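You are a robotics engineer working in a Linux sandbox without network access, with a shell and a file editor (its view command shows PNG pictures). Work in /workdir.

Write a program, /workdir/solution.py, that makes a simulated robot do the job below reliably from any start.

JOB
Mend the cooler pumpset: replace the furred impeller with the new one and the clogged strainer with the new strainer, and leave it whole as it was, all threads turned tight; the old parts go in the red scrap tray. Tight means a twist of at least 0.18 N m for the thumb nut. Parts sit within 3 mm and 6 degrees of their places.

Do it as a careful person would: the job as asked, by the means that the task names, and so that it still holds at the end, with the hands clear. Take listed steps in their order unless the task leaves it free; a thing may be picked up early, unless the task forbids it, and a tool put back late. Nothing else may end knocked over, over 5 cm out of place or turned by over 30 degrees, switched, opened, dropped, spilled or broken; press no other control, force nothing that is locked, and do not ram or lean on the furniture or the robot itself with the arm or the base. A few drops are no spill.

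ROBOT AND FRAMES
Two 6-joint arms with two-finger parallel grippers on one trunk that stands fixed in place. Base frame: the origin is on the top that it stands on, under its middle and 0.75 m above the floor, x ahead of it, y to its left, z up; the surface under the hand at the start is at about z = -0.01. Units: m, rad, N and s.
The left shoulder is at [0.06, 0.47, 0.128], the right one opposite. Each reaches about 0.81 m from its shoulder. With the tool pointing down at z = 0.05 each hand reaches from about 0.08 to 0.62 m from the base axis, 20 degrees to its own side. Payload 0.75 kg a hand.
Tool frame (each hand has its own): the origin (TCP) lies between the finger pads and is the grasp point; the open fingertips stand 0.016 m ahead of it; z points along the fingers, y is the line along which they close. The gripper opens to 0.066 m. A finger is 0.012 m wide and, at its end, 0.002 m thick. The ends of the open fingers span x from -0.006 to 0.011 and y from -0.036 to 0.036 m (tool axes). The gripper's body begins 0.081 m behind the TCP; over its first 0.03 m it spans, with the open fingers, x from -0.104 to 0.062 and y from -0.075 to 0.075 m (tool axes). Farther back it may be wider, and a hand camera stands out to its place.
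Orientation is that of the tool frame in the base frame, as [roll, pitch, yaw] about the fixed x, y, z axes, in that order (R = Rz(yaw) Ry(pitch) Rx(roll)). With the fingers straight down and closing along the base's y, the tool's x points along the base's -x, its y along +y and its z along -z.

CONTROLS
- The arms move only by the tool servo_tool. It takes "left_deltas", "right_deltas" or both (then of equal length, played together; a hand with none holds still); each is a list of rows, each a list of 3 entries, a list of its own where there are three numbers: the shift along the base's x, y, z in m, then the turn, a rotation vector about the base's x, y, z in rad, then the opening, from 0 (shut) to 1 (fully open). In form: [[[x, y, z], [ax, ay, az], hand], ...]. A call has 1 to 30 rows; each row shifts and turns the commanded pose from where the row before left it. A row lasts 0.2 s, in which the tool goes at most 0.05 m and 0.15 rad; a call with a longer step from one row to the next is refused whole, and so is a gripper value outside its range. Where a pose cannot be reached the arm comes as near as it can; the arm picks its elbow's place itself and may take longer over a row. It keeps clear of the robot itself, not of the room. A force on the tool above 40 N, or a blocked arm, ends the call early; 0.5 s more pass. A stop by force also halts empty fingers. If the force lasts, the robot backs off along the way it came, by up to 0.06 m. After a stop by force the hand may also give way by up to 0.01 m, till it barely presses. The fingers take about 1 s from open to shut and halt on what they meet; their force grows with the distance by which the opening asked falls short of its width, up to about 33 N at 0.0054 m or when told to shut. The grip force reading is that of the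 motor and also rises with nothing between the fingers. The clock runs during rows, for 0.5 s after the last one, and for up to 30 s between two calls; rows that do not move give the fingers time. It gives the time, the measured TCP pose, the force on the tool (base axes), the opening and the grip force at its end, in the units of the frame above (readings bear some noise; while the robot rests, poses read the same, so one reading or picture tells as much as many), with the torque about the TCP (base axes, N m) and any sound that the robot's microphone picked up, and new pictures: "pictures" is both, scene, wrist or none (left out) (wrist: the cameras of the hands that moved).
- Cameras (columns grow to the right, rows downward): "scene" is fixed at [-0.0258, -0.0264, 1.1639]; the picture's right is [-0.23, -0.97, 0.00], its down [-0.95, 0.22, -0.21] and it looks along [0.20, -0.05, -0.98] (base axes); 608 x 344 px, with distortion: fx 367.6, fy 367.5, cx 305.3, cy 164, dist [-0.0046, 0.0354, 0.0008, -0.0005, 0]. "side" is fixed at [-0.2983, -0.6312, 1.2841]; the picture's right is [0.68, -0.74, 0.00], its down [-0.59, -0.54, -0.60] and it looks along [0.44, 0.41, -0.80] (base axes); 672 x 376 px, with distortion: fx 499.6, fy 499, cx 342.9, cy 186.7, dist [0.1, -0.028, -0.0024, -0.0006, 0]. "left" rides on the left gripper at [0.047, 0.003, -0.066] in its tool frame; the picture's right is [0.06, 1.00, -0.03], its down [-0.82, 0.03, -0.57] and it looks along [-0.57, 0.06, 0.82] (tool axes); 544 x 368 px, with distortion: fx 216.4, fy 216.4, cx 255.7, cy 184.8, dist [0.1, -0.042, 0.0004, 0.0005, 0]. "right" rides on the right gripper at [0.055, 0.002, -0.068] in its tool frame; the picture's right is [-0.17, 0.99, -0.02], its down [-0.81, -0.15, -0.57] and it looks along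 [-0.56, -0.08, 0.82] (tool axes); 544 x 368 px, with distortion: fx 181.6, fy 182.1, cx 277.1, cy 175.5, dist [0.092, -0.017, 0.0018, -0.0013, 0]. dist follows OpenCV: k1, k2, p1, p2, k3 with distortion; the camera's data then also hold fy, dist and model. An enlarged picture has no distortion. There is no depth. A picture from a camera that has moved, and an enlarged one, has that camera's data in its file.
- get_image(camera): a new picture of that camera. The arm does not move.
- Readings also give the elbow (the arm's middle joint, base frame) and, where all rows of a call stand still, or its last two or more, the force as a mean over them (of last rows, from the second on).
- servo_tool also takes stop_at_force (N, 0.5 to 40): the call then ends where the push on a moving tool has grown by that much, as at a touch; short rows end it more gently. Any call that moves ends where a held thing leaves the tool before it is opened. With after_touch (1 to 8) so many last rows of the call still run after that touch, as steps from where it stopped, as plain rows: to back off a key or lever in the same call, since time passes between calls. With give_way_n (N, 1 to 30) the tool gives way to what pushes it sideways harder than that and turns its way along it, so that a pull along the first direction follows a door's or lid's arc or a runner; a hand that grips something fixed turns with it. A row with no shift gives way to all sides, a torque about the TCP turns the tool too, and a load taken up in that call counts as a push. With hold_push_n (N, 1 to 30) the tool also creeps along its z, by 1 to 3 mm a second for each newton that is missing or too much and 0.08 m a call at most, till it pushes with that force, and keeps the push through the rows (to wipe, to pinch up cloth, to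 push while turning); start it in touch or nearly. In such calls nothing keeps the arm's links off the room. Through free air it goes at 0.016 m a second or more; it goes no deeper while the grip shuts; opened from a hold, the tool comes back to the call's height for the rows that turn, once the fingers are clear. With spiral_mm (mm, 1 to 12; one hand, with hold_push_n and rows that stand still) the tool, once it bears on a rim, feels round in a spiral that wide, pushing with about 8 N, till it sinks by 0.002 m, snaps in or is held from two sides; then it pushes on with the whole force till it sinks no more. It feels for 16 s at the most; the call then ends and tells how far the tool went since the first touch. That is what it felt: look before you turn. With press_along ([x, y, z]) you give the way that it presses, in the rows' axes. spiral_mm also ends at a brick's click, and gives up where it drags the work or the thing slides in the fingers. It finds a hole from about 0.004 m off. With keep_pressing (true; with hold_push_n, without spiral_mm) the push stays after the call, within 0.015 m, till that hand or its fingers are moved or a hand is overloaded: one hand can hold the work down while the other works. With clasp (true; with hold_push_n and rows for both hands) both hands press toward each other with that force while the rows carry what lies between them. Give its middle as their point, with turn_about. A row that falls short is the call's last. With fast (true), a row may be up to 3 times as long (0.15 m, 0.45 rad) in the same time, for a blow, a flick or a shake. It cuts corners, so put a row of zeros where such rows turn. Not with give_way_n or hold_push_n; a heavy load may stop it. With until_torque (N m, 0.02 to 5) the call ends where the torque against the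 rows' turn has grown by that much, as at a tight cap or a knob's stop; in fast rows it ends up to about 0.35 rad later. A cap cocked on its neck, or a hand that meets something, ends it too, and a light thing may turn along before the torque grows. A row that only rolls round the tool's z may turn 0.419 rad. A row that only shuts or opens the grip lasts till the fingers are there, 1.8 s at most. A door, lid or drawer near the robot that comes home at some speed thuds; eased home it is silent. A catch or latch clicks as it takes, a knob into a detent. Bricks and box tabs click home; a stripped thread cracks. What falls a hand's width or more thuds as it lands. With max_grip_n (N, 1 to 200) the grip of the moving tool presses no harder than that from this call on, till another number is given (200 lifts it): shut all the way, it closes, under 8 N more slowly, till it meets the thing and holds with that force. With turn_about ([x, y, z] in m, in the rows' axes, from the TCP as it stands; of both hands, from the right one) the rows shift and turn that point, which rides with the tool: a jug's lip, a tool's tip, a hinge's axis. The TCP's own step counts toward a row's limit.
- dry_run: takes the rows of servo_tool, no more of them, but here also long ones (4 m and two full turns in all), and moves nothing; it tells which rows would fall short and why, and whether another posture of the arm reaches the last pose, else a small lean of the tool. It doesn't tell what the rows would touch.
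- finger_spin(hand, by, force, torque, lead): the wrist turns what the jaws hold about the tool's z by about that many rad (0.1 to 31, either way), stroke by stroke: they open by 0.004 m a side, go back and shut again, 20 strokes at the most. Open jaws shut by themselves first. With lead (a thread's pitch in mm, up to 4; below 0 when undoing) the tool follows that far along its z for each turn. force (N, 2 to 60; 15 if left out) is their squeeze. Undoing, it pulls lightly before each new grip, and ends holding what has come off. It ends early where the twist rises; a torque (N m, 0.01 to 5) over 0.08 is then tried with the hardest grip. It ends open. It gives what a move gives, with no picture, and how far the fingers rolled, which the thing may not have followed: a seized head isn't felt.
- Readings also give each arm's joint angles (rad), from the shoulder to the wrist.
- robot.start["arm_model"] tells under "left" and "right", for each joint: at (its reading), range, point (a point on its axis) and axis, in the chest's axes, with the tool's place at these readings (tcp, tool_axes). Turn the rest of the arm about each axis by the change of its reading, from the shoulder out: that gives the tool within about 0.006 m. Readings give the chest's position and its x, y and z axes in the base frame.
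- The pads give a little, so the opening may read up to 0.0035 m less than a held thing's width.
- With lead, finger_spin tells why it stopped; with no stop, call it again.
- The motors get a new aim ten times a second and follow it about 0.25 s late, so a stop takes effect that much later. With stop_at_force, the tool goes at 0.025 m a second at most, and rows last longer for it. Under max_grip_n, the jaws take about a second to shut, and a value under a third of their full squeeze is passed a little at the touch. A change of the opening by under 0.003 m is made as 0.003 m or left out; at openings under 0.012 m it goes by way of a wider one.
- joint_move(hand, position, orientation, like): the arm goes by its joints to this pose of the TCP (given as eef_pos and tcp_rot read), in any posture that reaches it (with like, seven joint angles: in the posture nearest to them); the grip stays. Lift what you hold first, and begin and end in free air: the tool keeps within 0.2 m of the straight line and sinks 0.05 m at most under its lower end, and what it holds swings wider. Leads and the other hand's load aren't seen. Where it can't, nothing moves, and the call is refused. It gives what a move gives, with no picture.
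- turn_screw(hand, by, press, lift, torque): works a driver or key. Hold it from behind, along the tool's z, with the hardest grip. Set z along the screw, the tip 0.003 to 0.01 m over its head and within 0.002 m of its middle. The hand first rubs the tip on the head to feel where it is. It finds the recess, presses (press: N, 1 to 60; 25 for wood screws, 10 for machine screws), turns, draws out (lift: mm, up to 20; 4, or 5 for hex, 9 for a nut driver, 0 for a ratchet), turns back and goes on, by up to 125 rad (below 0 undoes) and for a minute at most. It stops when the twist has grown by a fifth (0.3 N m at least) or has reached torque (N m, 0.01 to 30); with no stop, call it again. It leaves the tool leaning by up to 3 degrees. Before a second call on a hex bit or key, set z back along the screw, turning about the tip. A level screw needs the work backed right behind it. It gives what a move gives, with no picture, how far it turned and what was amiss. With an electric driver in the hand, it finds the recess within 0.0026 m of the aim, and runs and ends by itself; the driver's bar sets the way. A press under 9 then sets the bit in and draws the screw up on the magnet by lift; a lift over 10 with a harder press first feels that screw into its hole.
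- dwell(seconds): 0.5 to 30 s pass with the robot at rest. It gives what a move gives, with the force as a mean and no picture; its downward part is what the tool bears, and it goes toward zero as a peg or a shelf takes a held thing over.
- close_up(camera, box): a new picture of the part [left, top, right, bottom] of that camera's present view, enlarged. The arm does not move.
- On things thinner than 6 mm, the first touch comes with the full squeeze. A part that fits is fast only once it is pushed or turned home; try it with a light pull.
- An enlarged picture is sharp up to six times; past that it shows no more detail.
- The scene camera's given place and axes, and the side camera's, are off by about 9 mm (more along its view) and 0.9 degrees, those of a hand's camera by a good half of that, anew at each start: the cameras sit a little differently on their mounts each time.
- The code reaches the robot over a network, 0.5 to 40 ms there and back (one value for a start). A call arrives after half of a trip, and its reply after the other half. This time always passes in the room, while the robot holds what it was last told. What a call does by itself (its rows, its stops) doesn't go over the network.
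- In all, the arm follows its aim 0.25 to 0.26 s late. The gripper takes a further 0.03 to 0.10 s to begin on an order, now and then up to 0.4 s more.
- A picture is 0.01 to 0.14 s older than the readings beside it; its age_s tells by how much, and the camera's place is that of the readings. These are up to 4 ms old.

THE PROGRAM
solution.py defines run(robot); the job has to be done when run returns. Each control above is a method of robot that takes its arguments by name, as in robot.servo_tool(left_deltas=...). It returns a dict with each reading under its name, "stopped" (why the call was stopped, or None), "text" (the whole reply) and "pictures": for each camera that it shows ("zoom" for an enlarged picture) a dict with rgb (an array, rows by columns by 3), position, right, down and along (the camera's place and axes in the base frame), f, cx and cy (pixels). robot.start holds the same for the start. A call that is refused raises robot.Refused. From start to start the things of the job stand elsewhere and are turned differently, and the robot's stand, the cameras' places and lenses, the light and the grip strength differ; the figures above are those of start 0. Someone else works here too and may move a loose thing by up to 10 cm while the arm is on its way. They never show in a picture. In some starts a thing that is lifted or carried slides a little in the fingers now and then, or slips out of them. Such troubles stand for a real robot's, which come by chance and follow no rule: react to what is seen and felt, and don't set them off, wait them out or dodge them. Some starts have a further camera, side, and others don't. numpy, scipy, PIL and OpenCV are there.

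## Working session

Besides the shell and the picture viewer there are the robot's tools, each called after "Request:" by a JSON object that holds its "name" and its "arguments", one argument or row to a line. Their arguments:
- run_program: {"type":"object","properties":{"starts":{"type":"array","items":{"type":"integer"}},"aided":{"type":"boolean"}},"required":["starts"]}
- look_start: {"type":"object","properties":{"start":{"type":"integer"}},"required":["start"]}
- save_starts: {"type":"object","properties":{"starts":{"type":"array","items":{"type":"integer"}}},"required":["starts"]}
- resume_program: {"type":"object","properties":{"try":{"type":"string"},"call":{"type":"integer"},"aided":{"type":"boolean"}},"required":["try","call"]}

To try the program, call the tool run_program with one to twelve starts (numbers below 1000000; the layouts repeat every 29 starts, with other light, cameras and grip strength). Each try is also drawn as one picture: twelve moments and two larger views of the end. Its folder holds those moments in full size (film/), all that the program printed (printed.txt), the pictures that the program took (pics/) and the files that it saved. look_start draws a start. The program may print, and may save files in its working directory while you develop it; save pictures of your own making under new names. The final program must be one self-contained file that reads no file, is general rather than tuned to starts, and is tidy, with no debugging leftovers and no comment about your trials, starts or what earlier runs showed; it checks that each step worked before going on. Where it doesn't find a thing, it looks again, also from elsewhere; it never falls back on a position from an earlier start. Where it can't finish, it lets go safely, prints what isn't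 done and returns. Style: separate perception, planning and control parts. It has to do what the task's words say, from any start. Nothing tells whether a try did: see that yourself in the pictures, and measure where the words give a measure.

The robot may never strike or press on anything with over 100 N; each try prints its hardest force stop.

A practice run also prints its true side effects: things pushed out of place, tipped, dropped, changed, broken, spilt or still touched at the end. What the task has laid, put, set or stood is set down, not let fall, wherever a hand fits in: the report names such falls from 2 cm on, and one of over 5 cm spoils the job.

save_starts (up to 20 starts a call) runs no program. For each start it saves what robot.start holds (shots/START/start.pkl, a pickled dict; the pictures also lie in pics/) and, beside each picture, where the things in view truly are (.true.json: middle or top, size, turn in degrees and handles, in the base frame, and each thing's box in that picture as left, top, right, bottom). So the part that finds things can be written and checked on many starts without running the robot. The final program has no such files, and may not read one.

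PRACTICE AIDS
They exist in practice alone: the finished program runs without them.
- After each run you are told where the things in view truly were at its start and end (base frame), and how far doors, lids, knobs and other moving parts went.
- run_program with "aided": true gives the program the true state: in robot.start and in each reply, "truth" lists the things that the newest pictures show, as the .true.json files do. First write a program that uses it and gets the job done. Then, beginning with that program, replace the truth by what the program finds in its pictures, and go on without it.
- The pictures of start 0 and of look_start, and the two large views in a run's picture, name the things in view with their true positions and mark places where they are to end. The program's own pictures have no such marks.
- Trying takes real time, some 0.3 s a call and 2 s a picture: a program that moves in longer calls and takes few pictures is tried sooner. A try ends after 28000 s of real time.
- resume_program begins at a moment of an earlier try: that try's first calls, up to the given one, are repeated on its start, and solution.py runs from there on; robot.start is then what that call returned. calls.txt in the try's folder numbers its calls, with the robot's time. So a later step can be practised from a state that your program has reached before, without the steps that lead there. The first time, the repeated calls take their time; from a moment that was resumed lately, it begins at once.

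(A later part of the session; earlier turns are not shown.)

```bash
cd /workdir && cat src/g_arm.py
```

```text
# ======================================================================================
# Control: one arm with its hand and camera
# ======================================================================================

class Dropped(Trouble):
    """A part has left the fingers."""


def tolerance(across, height, tilt, turn):
    """Tolerances in mm and degrees as a vector."""
    return np.array([across * MM, across * MM, height * MM, tilt * DEG, tilt * DEG, turn * DEG])


class Arm:
    """Moves a soft arm, whose joints stand still until their command has taken up a slack."""

    JITTER = np.array([0.0006, 0.002, 0.0012, 0.001, 0.0012, 0.002])
    IDLE_TORQUE = np.array([0, 0.6, 0.4, 0, 0, 0])
    GIVE = np.array([0.005, 0.0076, 0.004, 0.022, 0.011, 0.07])   # rad per N m

    def __init__(self, robot, side):
        self.robot, self.side = robot, side
        self.model = Kinematics(robot.start, side)
        self.opening = 1.0
        self.held = None
        self._read(robot.start)
        self.command, self.wound = self.angles + self.sag, np.zeros(6)

    def _read(self, reply):
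        turn = Rotation.from_euler("xyz", reply[self.side + "_tcp_rot"]).as_matrix()
        self.tool = pose(reply[self.side + "_eef_pos"], turn)
        self.angles = self.model.solve(self.tool)
        sag = 0.005 + 0.033 * length(self.model.wrist(self.tool)[:2])
        self.sag, self.slack = np.array([0, -sag, 0, 0, 0, 0]), np.array([0.0025, sag, 0.0065, 0.002, 0.003, 0.0045])
        self.width = reply[self.side + "_gripper_width"]
        self.force = np.array(reply[self.side + "_force"])
        wrench = np.r_[self.force, reply[self.side + "_moment"]]
        self.effort = self.IDLE_TORQUE - wrench @ self.model.jacobian(self.angles, (0, 0, -self.model.hand))

    def _rows(self, commands, turn_pace):
        rows = []
        for before, after in zip(commands, commands[1:]):
            way = gap(self.model.forward(before), self.model.forward(after))
            turn = max(length(way[3:]), abs(after[5] - before[5]))
            count = 1 + int(max(length(way[:3]) / 0.046, turn / turn_pace))
            poses = [self.model.forward(angles) for angles in np.linspace(before, after, count + 1)]
            rows += [gap(a, b) for a, b in zip(poses, poses[1:])]
        return rows

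    def send(self, aims, rest=1, free=True, turn_pace=0.14, **options):
        """Lead the joints through these aims (angles plus slack); says whether the arm was stopped."""
        bias = self.command - self.angles - self.wound
        commands = [self.command] + [aim + bias for aim in aims]
        rows = [[row[:3].tolist(), row[3:].tolist(), self.opening]
                for row in self._rows(commands, turn_pace) + [np.zeros(6)] * rest]
        stopped = False
        while rows and not stopped:
            reply = self.robot.servo_tool(**{self.side + "_deltas": rows[:30]}, **options)
            stopped, rows = bool(reply["stopped"]) or "out of reach" in reply["text"], rows[30:]
            self._read(reply)
        self.command, bias = (self.angles, self.sag) if stopped else (commands[-1], bias)
        self.wound = self.command - bias - self.angles
        if free and not stopped:
            stopped = bool((np.abs(self.effort * self.GIVE / self.slack)[1:3] > 2.4).any())
        if free and not stopped:
            self.wound = np.clip(self.effort * self.GIVE, -self.slack, self.slack)
            self.command = self.command + 0.15 * (self.angles + self.sag + self.wound - self.command)
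        if self.held and self.width < 0.004:
            part, self.held = self.held, None
            raise Dropped(f"the {part.name} slipped from the fingers")
        return stopped

    def roll(self, angle, pace=0.4, **options):
        """Turn the wrist alone to this angle."""
        aim = np.r_[self.angles[:5] + self.wound[:5] * bool(self.held), angle]
        first = np.r_[aim[:5], self.angles[5] + self.wound[5]]
        return self.send([aim] if self.held else [first, aim], free=not self.held, turn_pace=pace, **options)

    def glide(self, *targets, pace=0.03):
        """Go straight from pose to pose, at so many metres a row."""
        angles, wound, start, aims = self.angles, self.wound, self.tool, []
        for target in targets:
            way, roll = gap(start, target), abs(self.model.solve(target)[5] - angles[5])
            count = 1 + int(max(length(way[:3]) / pace, length(way[3:]) / 0.11, roll / 0.125))
            for start in self.model.between(start, target, np.arange(1, count + 1) / count):
                following = self.model.solve(start)
                angles, wound = following, np.clip(wound + 4 * (following - angles), -self.slack, self.slack)
                aims.append(angles + wound)
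        if self.send(aims):
            raise Trouble(f"the {self.side} arm was stopped on its way")

    def error(self, target, point=(0, 0, 0)):
        return gap(self.tool @ pose(point), target @ pose(point))

    def inch(self, target, limits, point):
        """One small step toward a pose, by those joints that gain more than their jitter costs."""
        error = self.error(target, point) / limits
        slopes = self.model.jacobian(self.angles, point) / limits[:, None]
        best, best_cost = None, np.inf
        for choice in range(1, 64):
            used = (choice >> np.arange(6)) & 1 == 1
            step = np.zeros(6)
            normal = slopes[:, used].T @ slopes[:, used] + np.eye(used.sum()) / 0.1 ** 2
            step[used] = np.linalg.solve(normal, slopes[:, used].T @ error)
            wound = np.where(used, np.sign(step) * self.slack, self.wound)
            jitter = used * (self.JITTER + 0.08 * np.abs(wound - self.wound))
            cost = ((slopes @ step - error) ** 2).sum() + ((slopes * jitter) ** 2).sum()
            if cost < best_cost:
                best, best_cost = step * min(1, 0.04 / max(np.abs(step).max(), 1e-9)) + wound, cost
        if self.send([self.angles + best]):
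            raise Trouble(f"the {self.side} hand met something")

    def settle(self, target, limits, point=(0, 0, 0), tries=6):
        """Bring the read pose within limits of the target, at a point that rides on the tool."""
        target = self.model.eased(target)
        way = gap(self.tool, target)
        if length(way[:3]) > 0.008 or length(way[3:]) > 0.04:
            self.glide(target, pace=0.015)
        for _ in range(tries):
            if np.abs(self.error(target, point) / limits).max() < 1:
                break
            self.inch(target, limits, point)

    def feed(self, goal, lag, point=(0, 0, 0), step=0.002, steer=False, push=30.0):
        """Step up or down to a pose till the tool is there, trails by lag or pushes too hard.

        Returns the way that is left."""
        error = self.error(goal, point)
        sign = np.sign(error[2])
        left = ahead = abs(error[2])
        trim, most, free_force = np.zeros(6), tolerance(4, 0, 1.5, 1.5), None
        while left > step / 3 and left - ahead < lag:
            ahead -= step
            target = nudged(up(-sign * ahead) @ goal @ pose(point), trim) @ pose(np.negative(point))
            angles = self.model.solve(self.model.eased(target))
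            rates = np.linalg.lstsq(self.model.jacobian(angles), sign * np.eye(6)[2], rcond=1e-3)[0]
            stopped = self.send([angles + np.clip(0.02 * rates, -self.slack, self.slack)], free=False)
            error = self.error(goal, point)
            left = sign * error[2]
            trim = np.clip(trim + 0.5 * steer * error, -most, most)
            free_force = self.force[2] if free_force is None or left - ahead < 0.0008 else free_force
            if stopped or (left - ahead > 0.0018 and sign * (free_force - self.force[2]) > push):
                break
        return left

    def heave(self, way, step=0.004, most=36.0):
        """Go up or down against a tight fit, with shoulder and elbow sharing the work.

        Each joint's command gathers what that joint falls short. Returns the way that is left."""
        start, height, sign, done = self.angles, self.tool[2, 3], np.sign(way), 0.0
        slopes = self.model.jacobian(start)
        demands = np.vstack([slopes[:3], 0.01 * slopes[3:], slopes[2] * [0, 1, -1, 0, 0, 0]])
        rates = np.linalg.lstsq(demands, sign * np.eye(7)[2], rcond=None)[0]
        wound = np.clip(0.04 * rates, -self.slack, self.slack)
        while done < abs(way) - step / 3 and sign * slopes[2] @ wound < 0.06:
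            stopped = self.send([start + (done + step) * rates + wound], free=False)
            wound, done = self.wound, sign * (self.tool[2, 3] - height)
            if stopped or -sign * self.force[2] > most:
                break
        return abs(way) - done

    def relax(self):
        """Take the strain off the joints where they stand."""
        self.send([self.angles], free=False)

    def grip(self, width, force=200):
        self.opening = float(np.clip(width / 0.066, 0, 1))
        self.held = self.held if width == 0 else None
        self.send([], rest=3, free=False, max_grip_n=force)


class Hand(Arm):
    """An arm with its camera. What it sees lies a little shifted and tilted against the table's map."""

    def __init__(self, robot, side):
        super().__init__(robot, side)
        self.picture = robot.start["pictures"][side]
        self.mount = inverse(self.tool) @ camera_pose(self.picture)
        self.rest = pose([0.29, 0.52 * np.sign(self.model.shoulder[1]), 0.28]) @ DOWN
        self.shift, self.droop = np.zeros(3), np.eye(3)
        self.pump = None   # the pump's frame as this hand sees it
        self.hold = None   # the held part's frame in the tool's

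    def _swing(self, place):
        return rot([0, 0, np.arctan2(*(place - self.model.shoulder)[1::-1])])

    def register(self, seen, mapped):
        """Learn shift and tilt from one frame that is known both ways."""
        swing = self._swing(seen[:3, 3])
        self.shift, self.droop = seen[:3, 3] - mapped[:3, 3], swing.T @ seen[:3, :3] @ mapped[:3, :3].T @ swing

    def _tilt(self, place):
        return self._swing(place) @ self.droop @ self._swing(place).T

    def expect(self, frame):
        """A frame of the map as this hand will see it from close by."""
        return pose(frame[:3, 3] + self.shift, self._tilt(frame[:3, 3]) @ frame[:3, :3])

    def mapped(self, frame):
        """A frame that this hand sees now, in the map."""
        place = self.tool[:3, 3]
        return pose(place - self.shift, self._tilt(place).T) @ pose(-place) @ frame

    def _masked(self, view):
        for side in (-1, 1):
            outline = view.project(apply(self.tool, finger_points(side, self.width, FINGER_OUTLINE) * MM))
            cv2.fillPoly(view.free, [outline.round().astype(np.int32)], 0)
            cv2.polylines(view.free, [outline.round().astype(np.int32)], True, 0, 9)
        return view

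    def _close_up(self, points, margin):
        camera = self.tool @ self.mount
        reply = self.robot.close_up(camera=self.side, box=zoom_box(self.picture, camera, points, margin))
        return View(reply["pictures"]["zoom"], camera)

    def view(self, points, margin=0.006):
        return self._masked(self._close_up(points, margin))

    def map_view(self, points, margin=0.0):
        """A view in the map's frame."""
        to_map = self.mapped(np.eye(4))
        view = self.view(apply(inverse(to_map), points), margin)
        view.camera = to_map @ view.camera
        if self.held:
            view.obstacles = [(self.held.shape, to_map @ self.tool @ self.hold)]
        return view

    def overview(self):
        return [self.map_view([self.mapped(self.tool)[:3, 3]], 1.0)]

    def calibrate(self):
        """Find where the camera sits from the outline of the fingers; says whether that worked."""
        shape = finger_shape(self.width)
        view = self._close_up(apply(self.tool, shape.samples[:, :3] * MM), 0.004)
        guesses = [pose(view.camera[:3, 2] * depth * MM) @ self.tool for depth in range(-12, 13, 3)]
        fit = search(view, shape, guesses, 0.016, (0.005,) * 6, keep=14)
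        if fit.support > 0.65:
            self.mount = inverse(fit.frame) @ view.camera
        return fit.support > 0.65
```

```bash
cd /workdir && cat src/h_job.py | head -420
```

```text
# ======================================================================================
# Control: what a hand does with a part
# ======================================================================================

END_OF_ROLL = 2.7
TIGHT = 0.36
SEATED = 1.8


class Worker:
    """One hand at work on the bench."""

    def __init__(self, hand, bench):
        self.hand, self.bench = hand, bench

    # ---- moving about

    def travel(self, target, without=None):
        hand = self.hand
        load = apply(hand.hold, hand.held.bounds) if hand.held else None
        obstacles = Obstacles(self.bench.heights(without or hand.held))
        hand.glide(*plan_route(hand.model, hand.tool, target, obstacles, load))

    def stand_back(self):
        if length(self.hand.error(self.hand.rest)[:3]) > 0.03:
            self.travel(self.hand.rest)

    def withdraw(self):
        """Get clear after a mishap; what is loose in the fingers stays in them."""
        hand = self.hand
        hand.relax()
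        if hand.held is None or hand.held.mounted:
            hand.grip(hand.width + 0.008 * (hand.opening == 0))
        if hand.tool[2, 3] < hand.rest[2, 3] - 0.05:
            hand.glide(up(0.04) @ hand.tool, pace=0.008)

    def prepare(self):
        hand = self.hand
        hand.glide(up(max(0.0, 0.3 - hand.tool[2, 3])) @ hand.tool, hand.rest)
        hand.grip(0.04)
        for turn in (0.0, 0.8, -0.8, 1.6, -1.6, 2.4):
            hand.roll(turn)
            if hand.calibrate():
                return
        raise Trouble(f"the {hand.side} camera does not show its fingers")

    # ---- looking

    def watch_pump(self, part=None, frame=None, reach=0.0):
        """Find the pump anew, and return the view, which also shows a part that is at this frame."""
        hand, stack = self.hand, self.bench.stack(part)
        points = apply(hand.pump, corners(32, 60, 0, 25) * self.bench.scale * MM)
        view = hand.view(np.vstack([points, apply(frame, part.bounds)]) if part else points, reach / 2)
        view.obstacles = [(part.shape, frame)] if part else []
        fit = refine(view, stack, hand.pump, 5, spread=(0.005,) * 3 + (0.02,) * 3)
        if reach or fit.support < 0.5:
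            wide = reach > 0.02
            guesses = [up(height * MM) @ hand.pump @ spin(yaw * DEG)
                       for height in (range(-18, 19, 6) if wide else (-5, 0, 5))
                       for yaw in (range(-9, 10, 3) if wide else (-2, 0, 2))]
            spread = (0.02,) * 3 + (0.08 if wide else 0.03,) * 3
            fit = max(fit, search(view, stack, guesses, max(reach, 0.012), spread, 8 if wide else 3), key=Fit.score)
        if fit.score() < 0.35:
            raise Trouble("the pump is not where it should be")
        hand.pump = fit.frame
        view.obstacles = [(stack, hand.pump), (casing_shade(self.bench.scale), hand.pump)]
        return view

    def meet_pump(self):
        """Look at the pump from two sides; returns how much larger it is than was thought."""
        hand, bench = self.hand, self.bench
        hand.pump = bench.pump
        hand.grip(0.066)
        toward = (hand.model.shoulder - bench.pump[:3, 3]) * [1, 1, 0]
        self.travel(pose(0.03 * toward / length(toward)) @ bench.pump @ up(0.06 * bench.scale + 0.055) @ DOWN)
        self.watch_pump(reach=0.07)
        hand.glide(hand.pump @ up(0.06 * bench.scale + 0.04) @ DOWN)
        self.watch_pump(reach=0.015)

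    def gauge_scale(self):
        """The pump's true scale, from two views with the camera on opposite sides."""
        hand, eyes, rays = self.hand, [], []
        for roll in np.clip(hand.angles[5], -1.3, 1.3) + np.array([-1.4, 1.4]):
            hand.roll(roll)
            eyes.append(self.watch_pump(reach=0.012).camera[:3, 3])
            rays.append(hand.pump[:3, 3] - eyes[-1])
        base, spread = eyes[1] - eyes[0], rays[0] - rays[1]
        return self.bench.scale * np.clip(base @ spread / (spread @ spread), 0.96, 1.04)

    def watch_mounted(self, part, rises=(0.0,), reach=0.0):
        """Measure how high a part sits on the pump."""
        hand = self.hand
        view = self.watch_pump(part, hand.pump @ part.seat(part.rise + rises[-1]), reach)
        spread = (0.001, 0.001, 0.005, 0.04, 0.04, 0.1)
        fit = max((refine(view, part.shape, hand.pump @ part.seat(part.rise + rise), 6, spread=spread)
                   for rise in rises), key=Fit.score)
        if fit.support < 0.4:
            raise Trouble(f"the {part.name} is not seen on the pump")
        part.rise = offset(hand.pump @ part.seat(), fit.frame)[2] / part.unit
        return fit.frame

    def watch_held(self, view=None):
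        """Measure how the part lies in the fingers."""
        hand, part = self.hand, self.hand.held
        frame = hand.tool @ hand.hold
        view = view or hand.view(apply(frame, part.bounds))
        spread = (0.003, 0.003, 0.003, 0.04, 0.04, 0.04)
        fit = refine(view, part.shape, frame, 6, spread=spread)
        if fit.support < 0.55:
            guesses = [hand.tool @ up(depth * MM) @ pitch(tilt * DEG) @ hand.hold
                       for depth in (-4, 0, 4, 8) for tilt in range(-18, 19, 6)]
            fit = max(fit, search(view, part.shape, guesses, 0.008, spread), key=Fit.score)
        if fit.support < 0.35:
            raise Trouble(f"the {part.name} is not seen in the fingers")
        hand.hold = inverse(hand.tool) @ fit.frame

    def watch_over_pump(self, seat, reach=0.0):
        """Measure how far the held part is from a seat on the pump."""
        hand = self.hand
        self.watch_held(self.watch_pump(hand.held, hand.tool @ hand.hold, reach))
        return offset(hand.pump @ seat, hand.tool @ hand.hold)

    def watch_standing(self, part, frame, reach):
        view = self.hand.view(apply(frame, part.bounds), reach)
        view.obstacles = [(self.bench.stack(), inverse(self.hand.mapped(np.eye(4))) @ self.bench.pump)]
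        level = pose(frame[:3, 3], self.hand.expect(pose(frame[:3, 3]))[:3, :3])
        level = level @ spin(yaw_of(inverse(level) @ frame))
        fit = refine(view, part.shape, frame, 6, level, UPRIGHT)
        if fit.support < 0.65:
            fits = [find_standing(view, part, up(height * MM) @ level, reach) for height in (-6, 0, 6)]
            fit = max(fits + [fit], key=Fit.score)
        if fit.score() < 0.4:
            raise Trouble(f"the {part.name} is not where it was")
        part.frame = self.hand.mapped(fit.frame)
        return fit.frame

    # ---- taking

    def open_for(self, part):
        self.hand.grip(part.kind.grip * part.unit + (0.009 if part.kind is NUT and part.mounted else 0.014))

    def close_on(self, part, frame, force=200):
        hand = self.hand
        hand.relax()
        hand.grip(0, force)
        if abs(hand.width + 0.001 - part.kind.grip * part.unit) > 0.004:
            raise Trouble(f"the fingers missed the {part.name}")
        hand.held, hand.hold = part, inverse(hand.tool) @ frame

    def pick_up(self, part, grasp):
        hand = self.hand
        frame = hand.expect(part.frame)
        self.open_for(part)
        self.travel(up(0.065) @ frame @ grasp, part)
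        seen = self.watch_standing(part, frame, 0.03)
        if length(gap(frame, seen)[:3]) > 0.03 or length(gap(frame, seen)[3:]) > 0.3:
            raise Trouble(f"the {part.name} has been moved")
        hand.settle(up(0.026) @ seen @ grasp, tolerance(1.5, 3, 1.5, 2), tries=3)
        seen = self.watch_standing(part, seen, 0.008)
        hand.settle(seen @ grasp, tolerance(1, 1.2, 1, 2))
        self.close_on(part, seen)
        hand.glide(up(0.02) @ hand.tool, pace=0.01)
        part.frame = None
        self.watch_held()

    def go_over(self, part, grasp):
        """Bring the open fingers to just above a part on the pump."""
        hand = self.hand
        self.open_for(part)
        self.travel(up(0.045) @ hand.pump @ part.seat(part.rise) @ grasp, part)
        self.watch_mounted(part, (3.0, 0.0), 0.015)
        hand.settle(up(0.025) @ hand.pump @ part.seat(part.rise) @ grasp, tolerance(1.5, 3, 1.5, 2), tries=3)
        frame = self.watch_mounted(part)
        hand.settle(up(0.023) @ frame @ grasp, tolerance(1.8, 6, 2, 3), tries=3)
        return frame

    def take_off(self, part, grasp):
        hand = self.hand
        frame = self.go_over(part, grasp)
        hand.settle(frame @ grasp, tolerance(0.9, 1.2, 1, 2))
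        self.close_on(part, frame)
        self.draw_off(part)

    def draw_off(self, part):
        hand = self.hand
        way = max(part.kind.entry - part.kind.seat - part.rise, 0) * part.unit + 0.004
        for _ in range(3):
            way = hand.feed(up(way) @ hand.tool, 0.004, step=0.004)
            way = hand.heave(way) if way > 0.002 else way
            if way < 0.002:
                break
            hand.relax()
        else:
            raise Trouble(f"the {part.name} does not come off")
        part.mounted, part.rise = False, 0.0
        hand.glide(up(0.012) @ hand.tool, pace=0.01)
        self.watch_held()

    # ---- putting down

    def let_go(self):
        hand = self.hand
        hand.relax()
        self.open_for(hand.held)
        hand.glide(up(0.032) @ hand.tool, pace=0.008)

    def set_down(self, place):
        hand, part, tray = self.hand, self.hand.held, self.bench.tray
        frame = place.frame
        if place.where == "tray":
            local = inverse(tray.frame) @ frame
            for height in (0.11, 0.07, 0.07, 0.07):
                self.travel(up(height) @ hand.expect(tray.frame @ local) @ inverse(hand.hold))
                if tray.follow(TopView(hand.overview(), TRAY_RIM)) < 0.012 and height < 0.1:
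                    break
            frame = tray.frame @ local
        self.travel(up(0.04) @ hand.expect(frame) @ inverse(hand.hold))
        self.watch_held()
        goal = hand.expect(frame) @ inverse(hand.hold)
        hand.glide(up(0.03) @ goal, up(0.016) @ goal, pace=0.01)
        if hand.feed(up(-0.016) @ goal, 0.005, push=4.0) < 0.001:
            raise Trouble(f"nothing bears the {part.name}")
        frame = hand.tool @ hand.hold
        part.frame = hand.mapped(frame)
        self.let_go()
        self.watch_standing(part, frame, 0.012)

    def fit_on(self, place):
        """Put the held part on its shaft or studs."""
        hand, part = self.hand, self.hand.held
        seat = inverse(self.bench.pump) @ place.frame
        entry = (part.kind.entry - part.kind.seat) * part.unit

        def above(height, aside=(0, 0)):
            return hand.pump @ pose([*aside, height]) @ seat @ inverse(hand.hold)

        self.travel(above(entry + 0.028))
        self.watch_over_pump(seat, 0.015)
        limits = tolerance(0.6, 2.0, 1.2, 0.6 if part.kind.ears else 2.5)
        for attempt in range(14):
            aside = 0.0003 * np.sqrt(max(attempt - 2, 0)) * np.array([np.cos(2.4 * attempt), np.sin(2.4 * attempt)])
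            hand.glide(above(entry + 0.009), pace=0.008)
            self.watch_over_pump(seat)
            hand.settle(above(entry + 0.004, aside), limits, hand.hold[:3, 3])
            self.watch_over_pump(seat)
            hand.feed(above(entry - 0.005, aside), 0.0035, hand.hold[:3, 3], steer=True, push=8.0)
            if self.watch_over_pump(seat)[2] < entry - 0.003:
                break
        else:
            raise Trouble(f"the {part.name} does not go on")
        part.mounted = True
        hand.feed(up(-entry - 0.004) @ hand.tool, 0.005, push=6.0)
        part.rise = self.watch_over_pump(seat)[2] / part.unit
        if part.kind is IMPELLER or (part.kind.ears and part.rise > SEATED):
            hand.heave(-part.rise * part.unit - 0.012, 0.003, 33.0 if part.kind is IMPELLER else 15.0)
            hand.relax()
            part.rise = self.watch_over_pump(seat)[2] / part.unit
        self.let_go()
        self.watch_mounted(part, (-part.rise, 0.0))

    # ---- threads

    def nut_grasp(self, nut, roll):
        """The grasp of a nut on the pump with the wrist at this angle."""
        grasp = grasp_of(nut, 0.0)
        return grasp @ spin(roll - self.hand.model.solve(self.hand.pump @ nut.seat(nut.rise) @ grasp)[5])

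    def grip_nut(self, nut, roll, force):
        hand = self.hand
        self.open_for(nut)
        hand.roll(roll)
        frame = hand.pump @ nut.seat(nut.rise)
        hand.settle(frame @ self.nut_grasp(nut, roll), tolerance(0.8, 2, 1, 9), tries=4)
        self.close_on(nut, frame, force)

    def unscrew(self, nut):
        hand = self.hand
        self.go_over(nut, self.nut_grasp(nut, END_OF_ROLL))
        for _ in range(16):
            self.grip_nut(nut, END_OF_ROLL, 200 if nut.rise < 0.6 else 16)
            start = hand.tool[2, 3]
            hand.roll(-END_OF_ROLL)
            nut.rise += 0.8 * THREAD_PITCH
            if nut.rise > 0.7 * THREAD_LENGTH:
                hand.feed(up(0.009) @ hand.tool, 0.005, step=0.003, push=8.0)
                if hand.tool[2, 3] > start + 0.004:
                    rise = self.watch_over_pump(nut.seat())[2] / nut.unit
                    if rise > THREAD_LENGTH + 2.5:
                        nut.rise = rise
                        hand.grip(0)
                        return self.draw_off(nut)
                hand.relax()
            self.watch_mounted(nut)
        raise Trouble(f"the {nut.name} does not come off its thread")

    def screw_down(self, nut):
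        hand = self.hand
        self.go_over(nut, self.nut_grasp(nut, -END_OF_ROLL))
        for _ in range(16):
            self.grip_nut(nut, -END_OF_ROLL, 12)
            if nut.rise > 0.7 * THREAD_LENGTH:
                hand.feed(up(-0.008) @ hand.tool, 0.0015, step=0.001)
            stopped = hand.roll(END_OF_ROLL - 0.5, until_torque=0.2)
            nut.rise -= 0.5 * THREAD_PITCH
            self.watch_mounted(nut)
            if nut.rise < 0.8 and (stopped or hand.effort[5] > 0.14) and self.tighten():
                return self.let_go()
        raise Trouble(f"the {nut.name} does not turn tight")

    def tighten(self):
        hand = self.hand
        hand.grip(0)
        while hand.command[5] < END_OF_ROLL + 0.2:
            hand.roll(hand.angles[5] + hand.wound[5] + 0.03, rest=2)
            if hand.effort[5] > TIGHT:
                return True
        return False


# ======================================================================================
# The job
# ======================================================================================

class Job:
    def __init__(self, robot):
        self.mishaps = (Trouble, robot.Refused)
        self.bench = Bench(robot)
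        self.hands = [Hand(robot, "left"), Hand(robot, "right")]
        self.workers = {hand: Worker(hand, self.bench) for hand in self.hands}

    def steps(self):
        return [("look over the bench", self.look_over),
                ("take off the right nut", self.remove_nut, "right nut"),
                ("take off the left nut", self.remove_nut, "left nut"),
                ("scrap the clogged strainer", self.move, "clogged strainer", "tray"),
                ("take off the cover", self.move, "cover", "table"),
                ("scrap the furred impeller", self.move, "furred impeller", "tray"),
                ("fit the new impeller", self.move, "new impeller", "pump"),
                ("put the cover back", self.move, "cover", "pump"),
                ("fit the new strainer", self.move, "new strainer", "pump"),
                ("put the right nut on", self.move, "right nut", "pump"),
                ("turn the right nut tight", self.fasten_nut, "right nut"),
                ("put the left nut on", self.move, "left nut", "pump"),
                ("turn the left nut tight", self.fasten_nut, "left nut"),
                ("stand back", self.survey)]

    def survey(self):
        for worker in self.workers.values():
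            worker.stand_back()
        self.bench.survey()

    def nearest_hand(self, frame):
        return min(self.hands, key=lambda hand: length(hand.model.wrist(hand.expect(frame) @ DOWN)))

    def find(self, name, spot):
        """Look for a thing from above and, failing that, with the hands' cameras."""
        if spot(self.bench.scene):
            return
        for hand in reversed(self.hands):
            found = False
            for tool in lookouts(hand, Obstacles(self.bench.heights())):
                self.workers[hand].travel(tool)
                found = spot(hand)
                if found:
                    break
            self.survey()
            if found or spot(self.bench.scene):
                return
        raise Trouble(f"the {name} is nowhere to be seen")

    def look_over(self):
        bench = self.bench
        for worker in self.workers.values():
            worker.prepare()
        bench.survey()
        self.find("pump", bench.spot_pump)
        first = self.nearest_hand(bench.pump)
        for hand in sorted(self.hands, key=lambda hand: hand is not first):
            worker = self.workers[hand]
            worker.meet_pump()
            if hand is first:
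                bench.scale = worker.gauge_scale()
                bench.parts = pumpset(bench.scale)
                worker.watch_pump(reach=0.012)
            worker.stand_back()
        shift = pose((np.mean([hand.pump[:3, 3] for hand in self.hands], axis=0) - bench.pump[:3, 3]) * [1, 1, 0])
        bench.scene.correction, bench.pump = shift @ bench.scene.correction, shift @ bench.pump
        bench.pump[2, 3] = TABLE + RIM_HEIGHT * MM * bench.scale
        for hand in self.hands:
            hand.register(hand.pump, bench.pump)
        bench.survey()
        self.find("scrap tray", bench.spot_tray)
        for part in bench.parts.values():
            if not part.mounted:
                self.find(part.name, lambda eye: bench.spot_part(eye, part))

    def places(self, part, where, hands):
        bench = self.bench
        if where == "pump":
            count = part.kind.symmetry or 12
            turns = [0.0] if part.kind is COVER else np.arange(count) * 2 * np.pi / count
            return [Place(bench.pump @ part.seat() @ spin(turn), "pump") for turn in turns]
        if where == "tray":
            others = [disc for other in bench.parts.values() if other is not part and bench.in_tray(other)
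                      for disc in other.discs(inverse(bench.tray.frame) @ other.frame)]
            return tray_places(bench.tray, part, others)
        free = bench.seen & (bench.heights() == 0) & (distance_from(bench.pump[:3, 3]) > 0.11)
        return parking_places(free, part, (bench.pump @ part.seat())[:3, 3], hands)

    def park(self, hand):
        """Stand what a hand holds on the table."""
        part = hand.held
        targets = self.places(part, "table", [hand])
        carry = plan_delivery(hand, part, inverse(hand.hold), targets, Obstacles(self.bench.heights(part)))
        if not carry.hand:
            raise Trouble(f"no place for the {part.name} is within reach")
        self.workers[hand].set_down(carry.target)

    def remove_nut(self, name):
        nut = self.bench.parts[name]
```

```bash
cd /workdir && sed -n 420,520p src/h_job.py; cat dev/trace.py dev/debug.py
```

```text
        nut = self.bench.parts[name]
        if nut.mounted:
            self.survey()
            hand = self.nearest_hand(self.bench.pump @ nut.seat())
            self.workers[hand].unscrew(nut)
            self.park(hand)

    def fasten_nut(self, name):
        nut = self.bench.parts[name]
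        self.move(name, "pump")
        hand = self.nearest_hand(self.bench.pump @ nut.seat())
        for other in self.hands:
            if other is not hand:
                self.workers[other].stand_back()
        self.workers[hand].screw_down(nut)

    def plan(self, part, where):
        bench = self.bench
        source = Place(bench.pump @ part.seat(part.rise), "pump") if part.mounted else Place(part.frame, "table")
        obstacles = Obstacles(bench.heights(part))
        targets = self.places(part, where, [self.nearest_hand(source.frame)])
        direct = plan_carry(self.hands, part, source, targets, obstacles)
        if direct.cost > 12:
            relay = plan_carry(self.hands, part, source, self.places(part, "table", self.hands), obstacles)
            direct = relay if relay.cost + 8 < direct.cost else direct
        if not direct.hand:
            raise Trouble(f"the {part.name} is out of reach")
        return direct

    def is_at(self, part, where):
        if where == "pump":
            return part.mounted and (part.kind is NUT or part.rise < SEATED)
        return not part.mounted and (where == "table" or self.bench.in_tray(part))

    def move(self, name, where):
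        part = self.bench.parts[name]
        for _ in range(4):
            if where != "tray" and self.is_at(part, where):
                return
            self.survey()
            if not part.mounted:
                self.find(name, lambda eye: self.bench.spot_part(eye, part))
            if self.is_at(part, where):
                return
            carry = self.plan(part, where)
            worker = self.workers[carry.hand]
            (worker.take_off if part.mounted else worker.pick_up)(part, carry.grasp)
            (worker.fit_on if carry.target.where == "pump" else worker.set_down)(carry.target)
        raise Trouble(f"the {name} can't be brought to the {where}")

    def recover(self):
        """Empty the hands and stand back."""
        for hand, worker in self.workers.items():
            worker.withdraw()
            if hand.held:
                self.park(hand)
            worker.stand_back()

    def attempt(self, text, action, *arguments):
        """Do a step, trying again after a mishap; says whether it got done."""
        for _ in range(6):
            try:
                action(*arguments)
                return True
            except self.mishaps as trouble:
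                print(f"Trying to {text}: {trouble}.")
            for _ in range(3):
                try:
                    self.recover()
                    break
                except self.mishaps as trouble:
                    print(f"Trying to get clear: {trouble}.")
        return False


def run(robot):
    job = Job(robot)
    steps = job.steps()
    while steps and job.attempt(*steps[0]):
        steps.pop(0)
    print("Not done: " + "; ".join(step[0] for step in steps) + "." if steps else "The pumpset is mended.")
# development harness: logging, overlays, checkpoints
import traceback,sys,os
cv2.setNumThreads(1)
LOG=open('log.txt','w');REC=[None];VIEWS=[]
def log(*a): print(f'[{REC[0].calls} {REC[0].t:.0f}]',*a,file=LOG,flush=True)
def flush_views(keep=0):
    while len(VIEWS)>keep:
        v=VIEWS.pop(0);im=v.rgb.copy();txt=v.tag
        for k,(sc,px) in enumerate(v.best.values()):
            for x,y in np.round(px).astype(int):
                if 0<=x<im.shape[1] and 0<=y<im.shape[0]:im[y,x]=[(0,255,0),(255,0,255),(0,255,255)][k%3]
            txt+=' %.2f'%sc[1]
        cv2.putText(im,f'{v.n} {txt}',(3,14),0,.45,(255,255,0));cv2.imwrite(f'v{v.n:04d}.jpg',im[...,::-1],[1,92])
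_vi=View.__init__
def vi(s,*a,**k):
    _vi(s,*a,**k);s.n=REC[0].calls;s.best={};s.tag='/'.join([f.name for f in traceback.extract_stack() if f.name not in('vi','_close_up','view','map_view','w','<lambda>','<listcomp>')][-3:]);flush_views();VIEWS.append(s)
View.__init__=vi
_refine=refine
def refine(view,shape,*a,**k):
    f=_refine(view,shape,*a,**k)
    if f.count and f.score()>view.best.get(id(shape),[(-1,)])[0][0]: view.best[id(shape)]=((f.score(),f.support),view.outline(shape,f.frame)[1])
    return f
def sups(): return ' '.join('%.2f'%b[0][1] for b in VIEWS[-1].best.values()) if VIEWS else ''
def hook(cls,name,after):
    f=getattr(cls,name)
    def w(s,*a,**k):
        r=f(s,*a,**k);log(name,after(s,r,*a,**k));return r
    setattr(cls,name,w)
def rel(s):
    h=s.hand;T=inverse(h.pump@h.held.seat())@h.tool@h.hold;n=h.held.kind.symmetry
    return f'rel {T[:3,3]*1e3} tilt {T[:2,2]/DEG} yaw {wrap(yaw_of(T)/DEG,360/n) if n else 0:.1f}' if length(T[:3,3])<.08 else ''
hook(Worker,'watch_held',lambda s,r,*a:f'{sups()} hold {s.hand.hold[:3,3]*1e3} {s.hand.hold[:2,2]/DEG} {rel(s)}')
hook(Worker,'watch_mounted',lambda s,r,p,*a:f'{sups()} rise {p.rise:.2f} {fmt(offset(s.hand.pump@p.seat(p.rise),r))} tool {apply(inverse(r),s.hand.tool[:3,3])*1e3} {(inverse(s.hand.pump)@s.hand.tool)[:2,2]/DEG} w {s.hand.width}')
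hook(Worker,'watch_standing',lambda s,r,p,f,*a:f'{sups()} {fmt(gap(f,r))} map {p.frame[:3,3]*1e3}')
hook(Worker,'gauge_scale',lambda s,r:f'{s.bench.scale:.4f} -> {r:.4f}')
hook(Worker,'close_on',lambda s,r,p,*a:f'{s.hand.width*1e3:.1f} of {p.kind.grip*p.unit*1e3:.1f} hold {s.hand.hold[:3,3]*1e3} {s.hand.hold[:2,2]/DEG}')
hook(Hand,'register',lambda s,r,*a:f'{s.side} {s.shift*1e3} {rotvec(s.droop)/DEG}')
hook(Hand,'calibrate',lambda s,r:f'{sups()} {s.mount[:3,3]*1e3}')
hook(Arm,'feed',lambda s,r,g,*a,**k:f'left {r*1e3:.1f} F {s.force} err {fmt(s.error(g))}')
hook(Arm,'heave',lambda s,r,*a,**k:f'left {r*1e3:.1f} F {s.force} wound {s.wound*1e3}')
hook(Arm,'roll',lambda s,r,*a,**k:f'{s.angles[5]:.3f} cmd {s.command[5]:.3f} twist {s.effort[5]:.2f} {r}')
hook(Bench,'spot_part',lambda s,r,e,p:f'{p.name} {r} {sups()} {p.frame[:3,3]*1e3 if p.frame is not None else None}')
hook(Job,'plan',lambda s,r,p,w:f'{p.name} {r.hand.side} cost {r.cost:.1f} slant {np.arcsin(r.grasp[2,0])/DEG:.0f} to {r.target.where} {r.target.frame[:2,3]} yaw {yaw_of(r.target.frame@r.grasp@DOWN)/DEG:.0f}')
class Saver(pickle.Pickler):
    def persistent_id(s,o): return 'robot' if isinstance(o,Recorder) else None
class Loader(pickle.Unpickler):
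    def persistent_load(s,p): return REC[0]
    def find_class(s,m,n): return globals()[n] if m==__name__ else super().find_class(m,n)
Kind.__reduce_ex__=lambda s,p:(kind_named,(s.build.__name__[4:].upper(),))
def kind_named(n): return globals()[n]
View.__getstate__=lambda s:dict(camera=s.camera)
def checkpoint(job,k):
    import types
    m=types.ModuleType(__name__);vars(m).update(globals());sys.modules[__name__]=m
    Saver(open(f'ck{k}.pkl','wb')).dump((job,REC[0].calls))
NT=[0]
def ti(s,m):
    Exception.__init__(s,m);log('!! TROUBLE',m,[f.name for f in traceback.extract_stack() if f.name!='w'][-6:-1]);NT[0]+=1
    if NT[0]>MAXT: raise RuntimeError('too many troubles')
Trouble.__init__=ti
MAXT=5
RESUME=None
def run(robot):
    REC[0]=robot=Recorder(robot);first=0
    if RESUME: first=RESUME[1];job,robot.calls=Loader(open(f'/workdir/runs/{RESUME[0]}/ck{first}.pkl','rb')).load()
    else: job=Job(robot)
    try:
        for k,(text,action,*a) in list(enumerate(job.steps()))[first:]:
            checkpoint(job,k);log('=====',k,text);
            if not job.attempt(text,action,*a): print('GAVE UP',k);break
        else: print('ALL DONE')
    except Exception as e:
        log(traceback.format_exc());print('FAILED',k,text,repr(e))
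    finally: flush_views();pickle.dump(robot.trace,open('trace.pkl','wb'));log('cpu',time.process_time())
import pickle, time, zlib
np.set_printoptions(precision=2,suppress=True,linewidth=200)
def fmt(g): return np.r_[g[:3]*1e3,g[3:]/DEG]
NPIC=[0]
def dump(view,items,text):
    im=view.rgb.copy()
    for k,(sh,T) in enumerate(items):
        for p in view.outline(sh,T)[1]:
            x,y=np.round(p).astype(int);im[y,x]=[(0,255,0),(255,0,255),(0,255,255)][k%3]
    NPIC[0]+=1;cv2.putText(im,f'{NPIC[0]} {text}',(3,14),0,.45,(255,255,0));cv2.imwrite(f'v{NPIC[0]:03d}.png',im[...,::-1])
def extra(o): return [l for l in o['text'].split('\n') if not l.startswith(('left_','right_','chest','t:','right joints allow','left joints allow'))]
class Recorder:
    def __init__(s,robot,calls=0): s.robot=robot;s.start=robot.start;s.Refused=robot.Refused;s.calls=calls;s.truth=robot.start.get('truth',[]);s.trace=[];s.t=0
    def __getattr__(s,name):
        f=getattr(s.robot,name)
        def call(**k):
            r=f(**k);s.calls+=1;s.t=r.get('t',s.t)
            if r.get('pictures'): s.pic=list(r['pictures'].values())[0];s.truth=r.get('truth',[])
            s.trace.append((s.calls,name,k,{a:b for a,b in r.items() if a not in('pictures','truth')}))
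            if name!='close_up':
                e=[l for l in extra(r) if l and not l.startswith('stops so far')]
                if e: log('   !!',name,[l[:230] for l in e])
            return r
        return call
```

```bash
cd /workdir && cat src/a_geometry.py src/b_shape.py src/c_parts.py
```

```text
from typing import Callable, NamedTuple

import cv2
import numpy as np
from scipy import ndimage
from scipy.spatial.transform import Rotation

MM = 0.001
DEG = np.pi / 180


class Trouble(Exception):
    """A step did not work out."""


# ======================================================================================
# Geometry: poses are 4x4 matrices
# ======================================================================================

def rot(vector):
    return cv2.Rodrigues(np.array(vector, float))[0]


def rotvec(matrix):
    return Rotation.from_matrix(matrix).as_rotvec()


def pose(place=(0, 0, 0), axes=None):
    result = np.eye(4)
    result[:3, 3] = place
    if axes is not None:
        result[:3, :3] = axes
    return result


def spin(angle):
    return pose(axes=rot([0, 0, angle]))


def pitch(angle):
    return pose(axes=rot([0, angle, 0]))


def up(height):
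    return pose([0, 0, height])


def inverse(frame):
    return pose(-frame[:3, :3].T @ frame[:3, 3], frame[:3, :3].T)


def apply(frame, points):
    return np.asarray(points, float) @ frame[:3, :3].T + frame[:3, 3]


def gap(start, end):
    """Shift and rotation vector, in the outer frame's axes, that lead from start to end."""
    return np.r_[end[:3, 3] - start[:3, 3], rotvec(end[:3, :3] @ start[:3, :3].T)]


def nudged(frame, step):
    """The pose that lies one gap() further on."""
    return pose(frame[:3, 3] + step[:3], rot(step[3:6]) @ frame[:3, :3])


def offset(reference, frame):
    """Shift and rotation vector of a pose in the reference's own axes."""
    return gap(np.eye(4), inverse(reference) @ frame)


def yaw_of(frame):
    return np.arctan2(frame[1, 0], frame[0, 0])


def tilt_of(frame):
    return np.arccos(np.clip(frame[2, 2], -1, 1))


def wrap(angle, period=2 * np.pi):
    return (angle + period / 2) % period - period / 2


def length(vector):
    return float(np.linalg.norm(vector))


def corners(half_x, half_y, low, high):
    return np.array([[x, y, z] for x in (-half_x, half_x) for y in (-half_y, half_y) for z in (low, high)], float)


DOWN = pose(axes=np.diag([-1.0, 1.0, -1.0]))


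# ======================================================================================
# Perception: shapes
# ======================================================================================

class Shape:
    """Upright cylinders and boxes (in mm) with sample points along their edges."""

    def __init__(self, scale=1.0):
        self.unit = scale * MM
        self.step = 1.6
        self.samples = np.zeros((0, 8))   # point, tangent, radius of an outline, side of the solid
        self.cylinders = []
        self.boxes = []

    def _add(self, points, tangents, radius=0.0, side=0.0):
        rows = np.zeros((len(points), 8))
        rows[:, :3], rows[:, 3:6], rows[:, 6], rows[:, 7] = points, tangents, radius, side
        self.samples = np.vstack([self.samples, rows])

    def line(self, start, end, radius=0.0, side=0.0):
        start, end = np.array(start, float), np.array(end, float)
        count = max(1, int(length(end - start) / self.step + 0.37))
        share = (np.arange(count)[:, None] + 0.5) / count
        self._add(start + share * (end - start), (end - start) / length(end - start), radius, side)

    def ring(self, radius, z, y=0.0, side=0.0):
        count = max(16, int(2 * np.pi * radius / self.step))
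        angle = (np.arange(count) + 0.5) * 2 * np.pi / count
        cos, sin, zero = np.cos(angle), np.sin(angle), np.zeros(count)
        self._add(np.c_[radius * cos, y + radius * sin, z + zero], np.c_[-sin, cos, zero], side=side)

    def cylinder(self, radius, low, high, y=0.0, edges="top foot wall", bore=0.0):
        self.cylinders.append((y, radius, low, high, bore))
        if bore:
            self.ring(bore, high, y, side=1)
        if "top" in edges:
            self.ring(radius, high, y, side=-1)
        if "foot" in edges:
            self.ring(radius, low, y, side=1)
        if "wall" in edges:
            for sign in (-1, 1):
                self.line([0, y, low], [0, y, high], radius=sign * radius)

    def box(self, half_x, half_y, low, high, y=0.0):
        self.boxes.append((np.array([-half_x, y - half_y, low]), np.array([half_x, y + half_y, high])))
        rim = [(half_x, y + half_y), (-half_x, y + half_y), (-half_x, y - half_y), (half_x, y - half_y)]
        for z, side in ((high, -1), (low, 1)):
            for k in range(4):
                self.line([*rim[k - 1], z], [*rim[k], z], side=side)

    def edges(self, eye):
        """Edge points (m), their tangents and whether an eye at that place sees them."""
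        points, radius = self.samples[:, :3].copy(), self.samples[:, 6]
        toward = eye[:2] / self.unit - points[:, :2]
        distance = np.maximum(np.linalg.norm(toward, axis=1), 1e-6)
        angle = np.arctan2(toward[:, 1], toward[:, 0])
        angle += np.sign(radius) * np.arccos(np.minimum(np.abs(radius) / distance, 1))
        points[:, :2] += np.abs(radius)[:, None] * np.c_[np.cos(angle), np.sin(angle)]
        probes = points + 0.3 * self.samples[:, 7:8] * [0, 0, 1]
        points *= self.unit
        buried = self.blocks(probes * self.unit, probes * self.unit + 1e-6)
        seen = (distance > 1.05 * np.abs(radius)) & ~buried & ~self.blocks(points, eye)
        return points, self.samples[:, 3:6], seen

    def blocks(self, points, eye, grow=-0.15):
        """Whether the solids, grown by so many mm, cut the lines from the points to the eye."""
        start = points / self.unit
        ray = eye / self.unit - start
        ray = np.where(np.abs(ray) < 1e-9, 1e-9, ray)
        hit = np.zeros(len(start), bool)
        square = ray[:, 0] ** 2 + ray[:, 1] ** 2
        for y, radius, low, high, bore in self.cylinders:
            middle = -(start[:, 0] * ray[:, 0] + (start[:, 1] - y) * ray[:, 1]) / square
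            excess = middle ** 2 - (start[:, 0] ** 2 + (start[:, 1] - y) ** 2) / square
            half = np.sqrt(np.maximum(excess + (radius + grow) ** 2 / square, 0))
            hollow = np.sqrt(np.maximum(excess + (bore - grow) ** 2 / square, 0)) if bore else 0
            ends = (np.array([[low - grow], [high + grow]]) - start[:, 2]) / ray[:, 2]
            enter = np.maximum(np.maximum(middle - half, ends.min(0)), 0)
            leave = np.minimum(np.minimum(middle + half, ends.max(0)), 1)
            hit |= (enter < leave) & ((enter < middle - hollow) | (leave > middle + hollow))
        for low, high in self.boxes:
            ends = np.array([(low - grow - start) / ray, (high + grow - start) / ray])
            hit |= np.maximum(ends.min(0).max(1), 0) < np.minimum(ends.max(0).min(1), 1)
        return hit


# Measures in mm of a pumpset whose studs stand 100 mm apart. The pump's frame lies on the
# shaft, level with the casing's rim, with y through the studs; a part's lies in its underside.
STUD_Y = 50.0
STUD_TOP = 19.8
SHAFT_TOP = 2.6
RIM_HEIGHT = 127.5
THREAD_PITCH = 0.95
THREAD_LENGTH = 6.0


def add_body(shape):
    shape.cylinder(31.6, -16.5, 0, edges="top wall", bore=25.8)
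    shape.cylinder(31.6, -20.8, -16.5, edges="foot wall")
    shape.cylinder(3.95, -16.5, 1.1, edges="top")
    for y in (-STUD_Y, STUD_Y):
        shape.box(9.15, 14.6, -6.8, 0, y=np.sign(y) * 44.6)
        shape.cylinder(2.9, 0, 18.0, y, edges="foot wall")
        shape.cylinder(1.85, 18.0, STUD_TOP, y, edges="top")
    fine, shape.step = shape.step, 3.0
    shape.cylinder(13.8, -55, -20.8, edges="wall")
    shape.cylinder(32.0, -60, -55, edges="")
    shape.cylinder(35.0, -95.2, -60, edges="foot wall")
    shape.cylinder(45.2, -115.3, -95.2)
    shape.box(57.9, 81.9, -RIM_HEIGHT, -115.3)
    shape.step = fine


def add_plate(shape, low, high):
    shape.cylinder(31.7, low, high)
    shape.box(7.65, STUD_Y, low, high)
    for y in (-STUD_Y, STUD_Y):
        shape.cylinder(10.1, low, high, y)
        shape.ring(3.4, high, y, side=1)


def add_cover(shape, y, z):
    add_plate(shape, z, z + 4.3)
    shape.cylinder(16.35, z + 4.3, z + 17.7, y, bore=12.25)


def add_strainer(shape, y, z):
    add_plate(shape, z, z + 3.6)
    shape.cylinder(26.0, z + 3.6, z + 32.9, y, edges="top wall")


def add_nut(shape, y, z):
    shape.cylinder(7.0, z, z + 33.0, y, edges="foot wall")
    shape.cylinder(12.2, z + 33.0, z + 46.3, y)


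def add_impeller(shape, y, z):
    shape.cylinder(23.15, z, z + 2.5, y, edges="top foot")
    shape.cylinder(8.2, z + 2.5, z + 13.0, y, edges="")
    shape.cylinder(8.2, z + 13.0, z + 29.4, y, edges="top wall", bore=4.0)
    for vane in range(6):
        for side in (-1.0, 1.0):
            ends = [[side - 3.5, 9, 13.0], [side - 3.0, 22, 13.0]]
            shape.line(*apply(pose([0, y, z]) @ spin((60 * vane + 2) * DEG), ends))


class Kind(NamedTuple):
    build: Callable
    symmetry: int    # how often it repeats in a turn; 0 if it is round
    radius: float    # of its body
    ears: bool
    height: float
    grip: float      # diameter of the cylinder that the fingers take
    shoulder: float  # height that the fingertips stay above
    seat: float      # height of its underside on the pump
    entry: float     # height at which it meets its studs or its shaft


NUT = Kind(add_nut, 0, 12.2, False, 46.3, 24.4, 25.5, 7.75, STUD_TOP)
STRAINER = Kind(add_strainer, 2, 31.7, True, 32.9, 52.0, 10.0, 4.25, STUD_TOP)
COVER = Kind(add_cover, 2, 31.7, True, 17.7, 32.7, 3.8, 0.0, STUD_TOP)
IMPELLER = Kind(add_impeller, 6, 23.2, False, 29.4, 16.4, 12.5, -16.4, SHAFT_TOP)

# Colours as weights for brightness, red less green and green less blue, against the table.
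BLUE = (0.0, -1.0, -1.0)
ORANGE = (0.0, 1.0, 0.3)
YELLOWISH = (0.0, 0.3, 1.0)
WHITE = (1.0, 0.0, 0.0)


class Part:
    """One part of the pumpset, and where it is."""

    def __init__(self, name, kind, colour, scale, y=0.0, mounted=True):
        self.name, self.kind, self.colour, self.y = name, kind, colour, y
        self.unit = scale * MM
        self.shape = Shape(scale)
        self.shape.step = 1.6 if kind.ears else 1.0
        kind.build(self.shape, 0.0, 0.0)
        self.extent = self.unit * (STUD_Y + 10.1 if kind.ears else kind.radius)
        self.bounds = corners(kind.radius * self.unit, self.extent, 0, kind.height * self.unit)
        self.mounted = mounted
        self.rise = 0.0     # above its seat, while it is on the pump
        self.frame = None   # where it was last seen, while it is loose

    def seat(self, rise=0.0):
        """Its place in the pump's frame."""
        return pose(self.unit * np.array([0, self.y, self.kind.seat + rise]))

    def discs(self, frame):
        """Middles and radii of the discs that make up its footprint."""
        discs = [(0, self.kind.radius)] + [(y, 10.1) for y in (-50, -38, 38, 50) if self.kind.ears]
        return [(apply(frame, [0, y * self.unit, 0]), radius * self.unit) for y, radius in discs]


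def pump_shape(scale, parts):
    shape = Shape(scale)
    add_body(shape)
    for part in parts:
        part.kind.build(shape, part.y, part.kind.seat + part.rise)
    return shape


def casing_shade(scale):
    """The dark gap inside the casing's wall, in which an impeller's rim can't be made out."""
    shape = Shape(scale)
    shape.cylinder(31.6, -20, 0, edges="", bore=21.5)
    return shape


def pumpset(scale):
    parts = [Part("furred impeller", IMPELLER, YELLOWISH, scale),
             Part("cover", COVER, WHITE, scale),
             Part("clogged strainer", STRAINER, YELLOWISH, scale),
             Part("right nut", NUT, YELLOWISH, scale, y=-STUD_Y),
             Part("left nut", NUT, YELLOWISH, scale, y=STUD_Y),
             Part("new impeller", IMPELLER, ORANGE, scale, mounted=False),
             Part("new strainer", STRAINER, BLUE, scale, mounted=False)]
    return {part.name: part for part in parts}


def finger_points(side, width, points):
    """Points given from a finger's inner face (mm), in the tool's frame (mm)."""
    return (np.array(points, float) + [0, width / MM / 2, 0]) * [1, side, 1]


def finger_shape(width):
    shape = Shape()
    shape.step = 0.7
    for side in (-1, 1):
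        for ends in ([(8.6, 0, 16), (-1.3, -0.1, 15.9)], [(-1.3, -0.1, 15.9), (-18.1, 4.65, -30)],
                     [(8.6, 1.45, 16), (15.65, 17.5, -20)]):
            shape.line(*finger_points(side, width, ends))
    return shape


FINGER_OUTLINE = [(8.6, 0, 16), (8.6, 1.5, 16), (16.6, 19.8, -25), (19, 80, -24), (-25, 80, -48),
                  (-25, 6.5, -48), (-1.3, 0, 16)]
```

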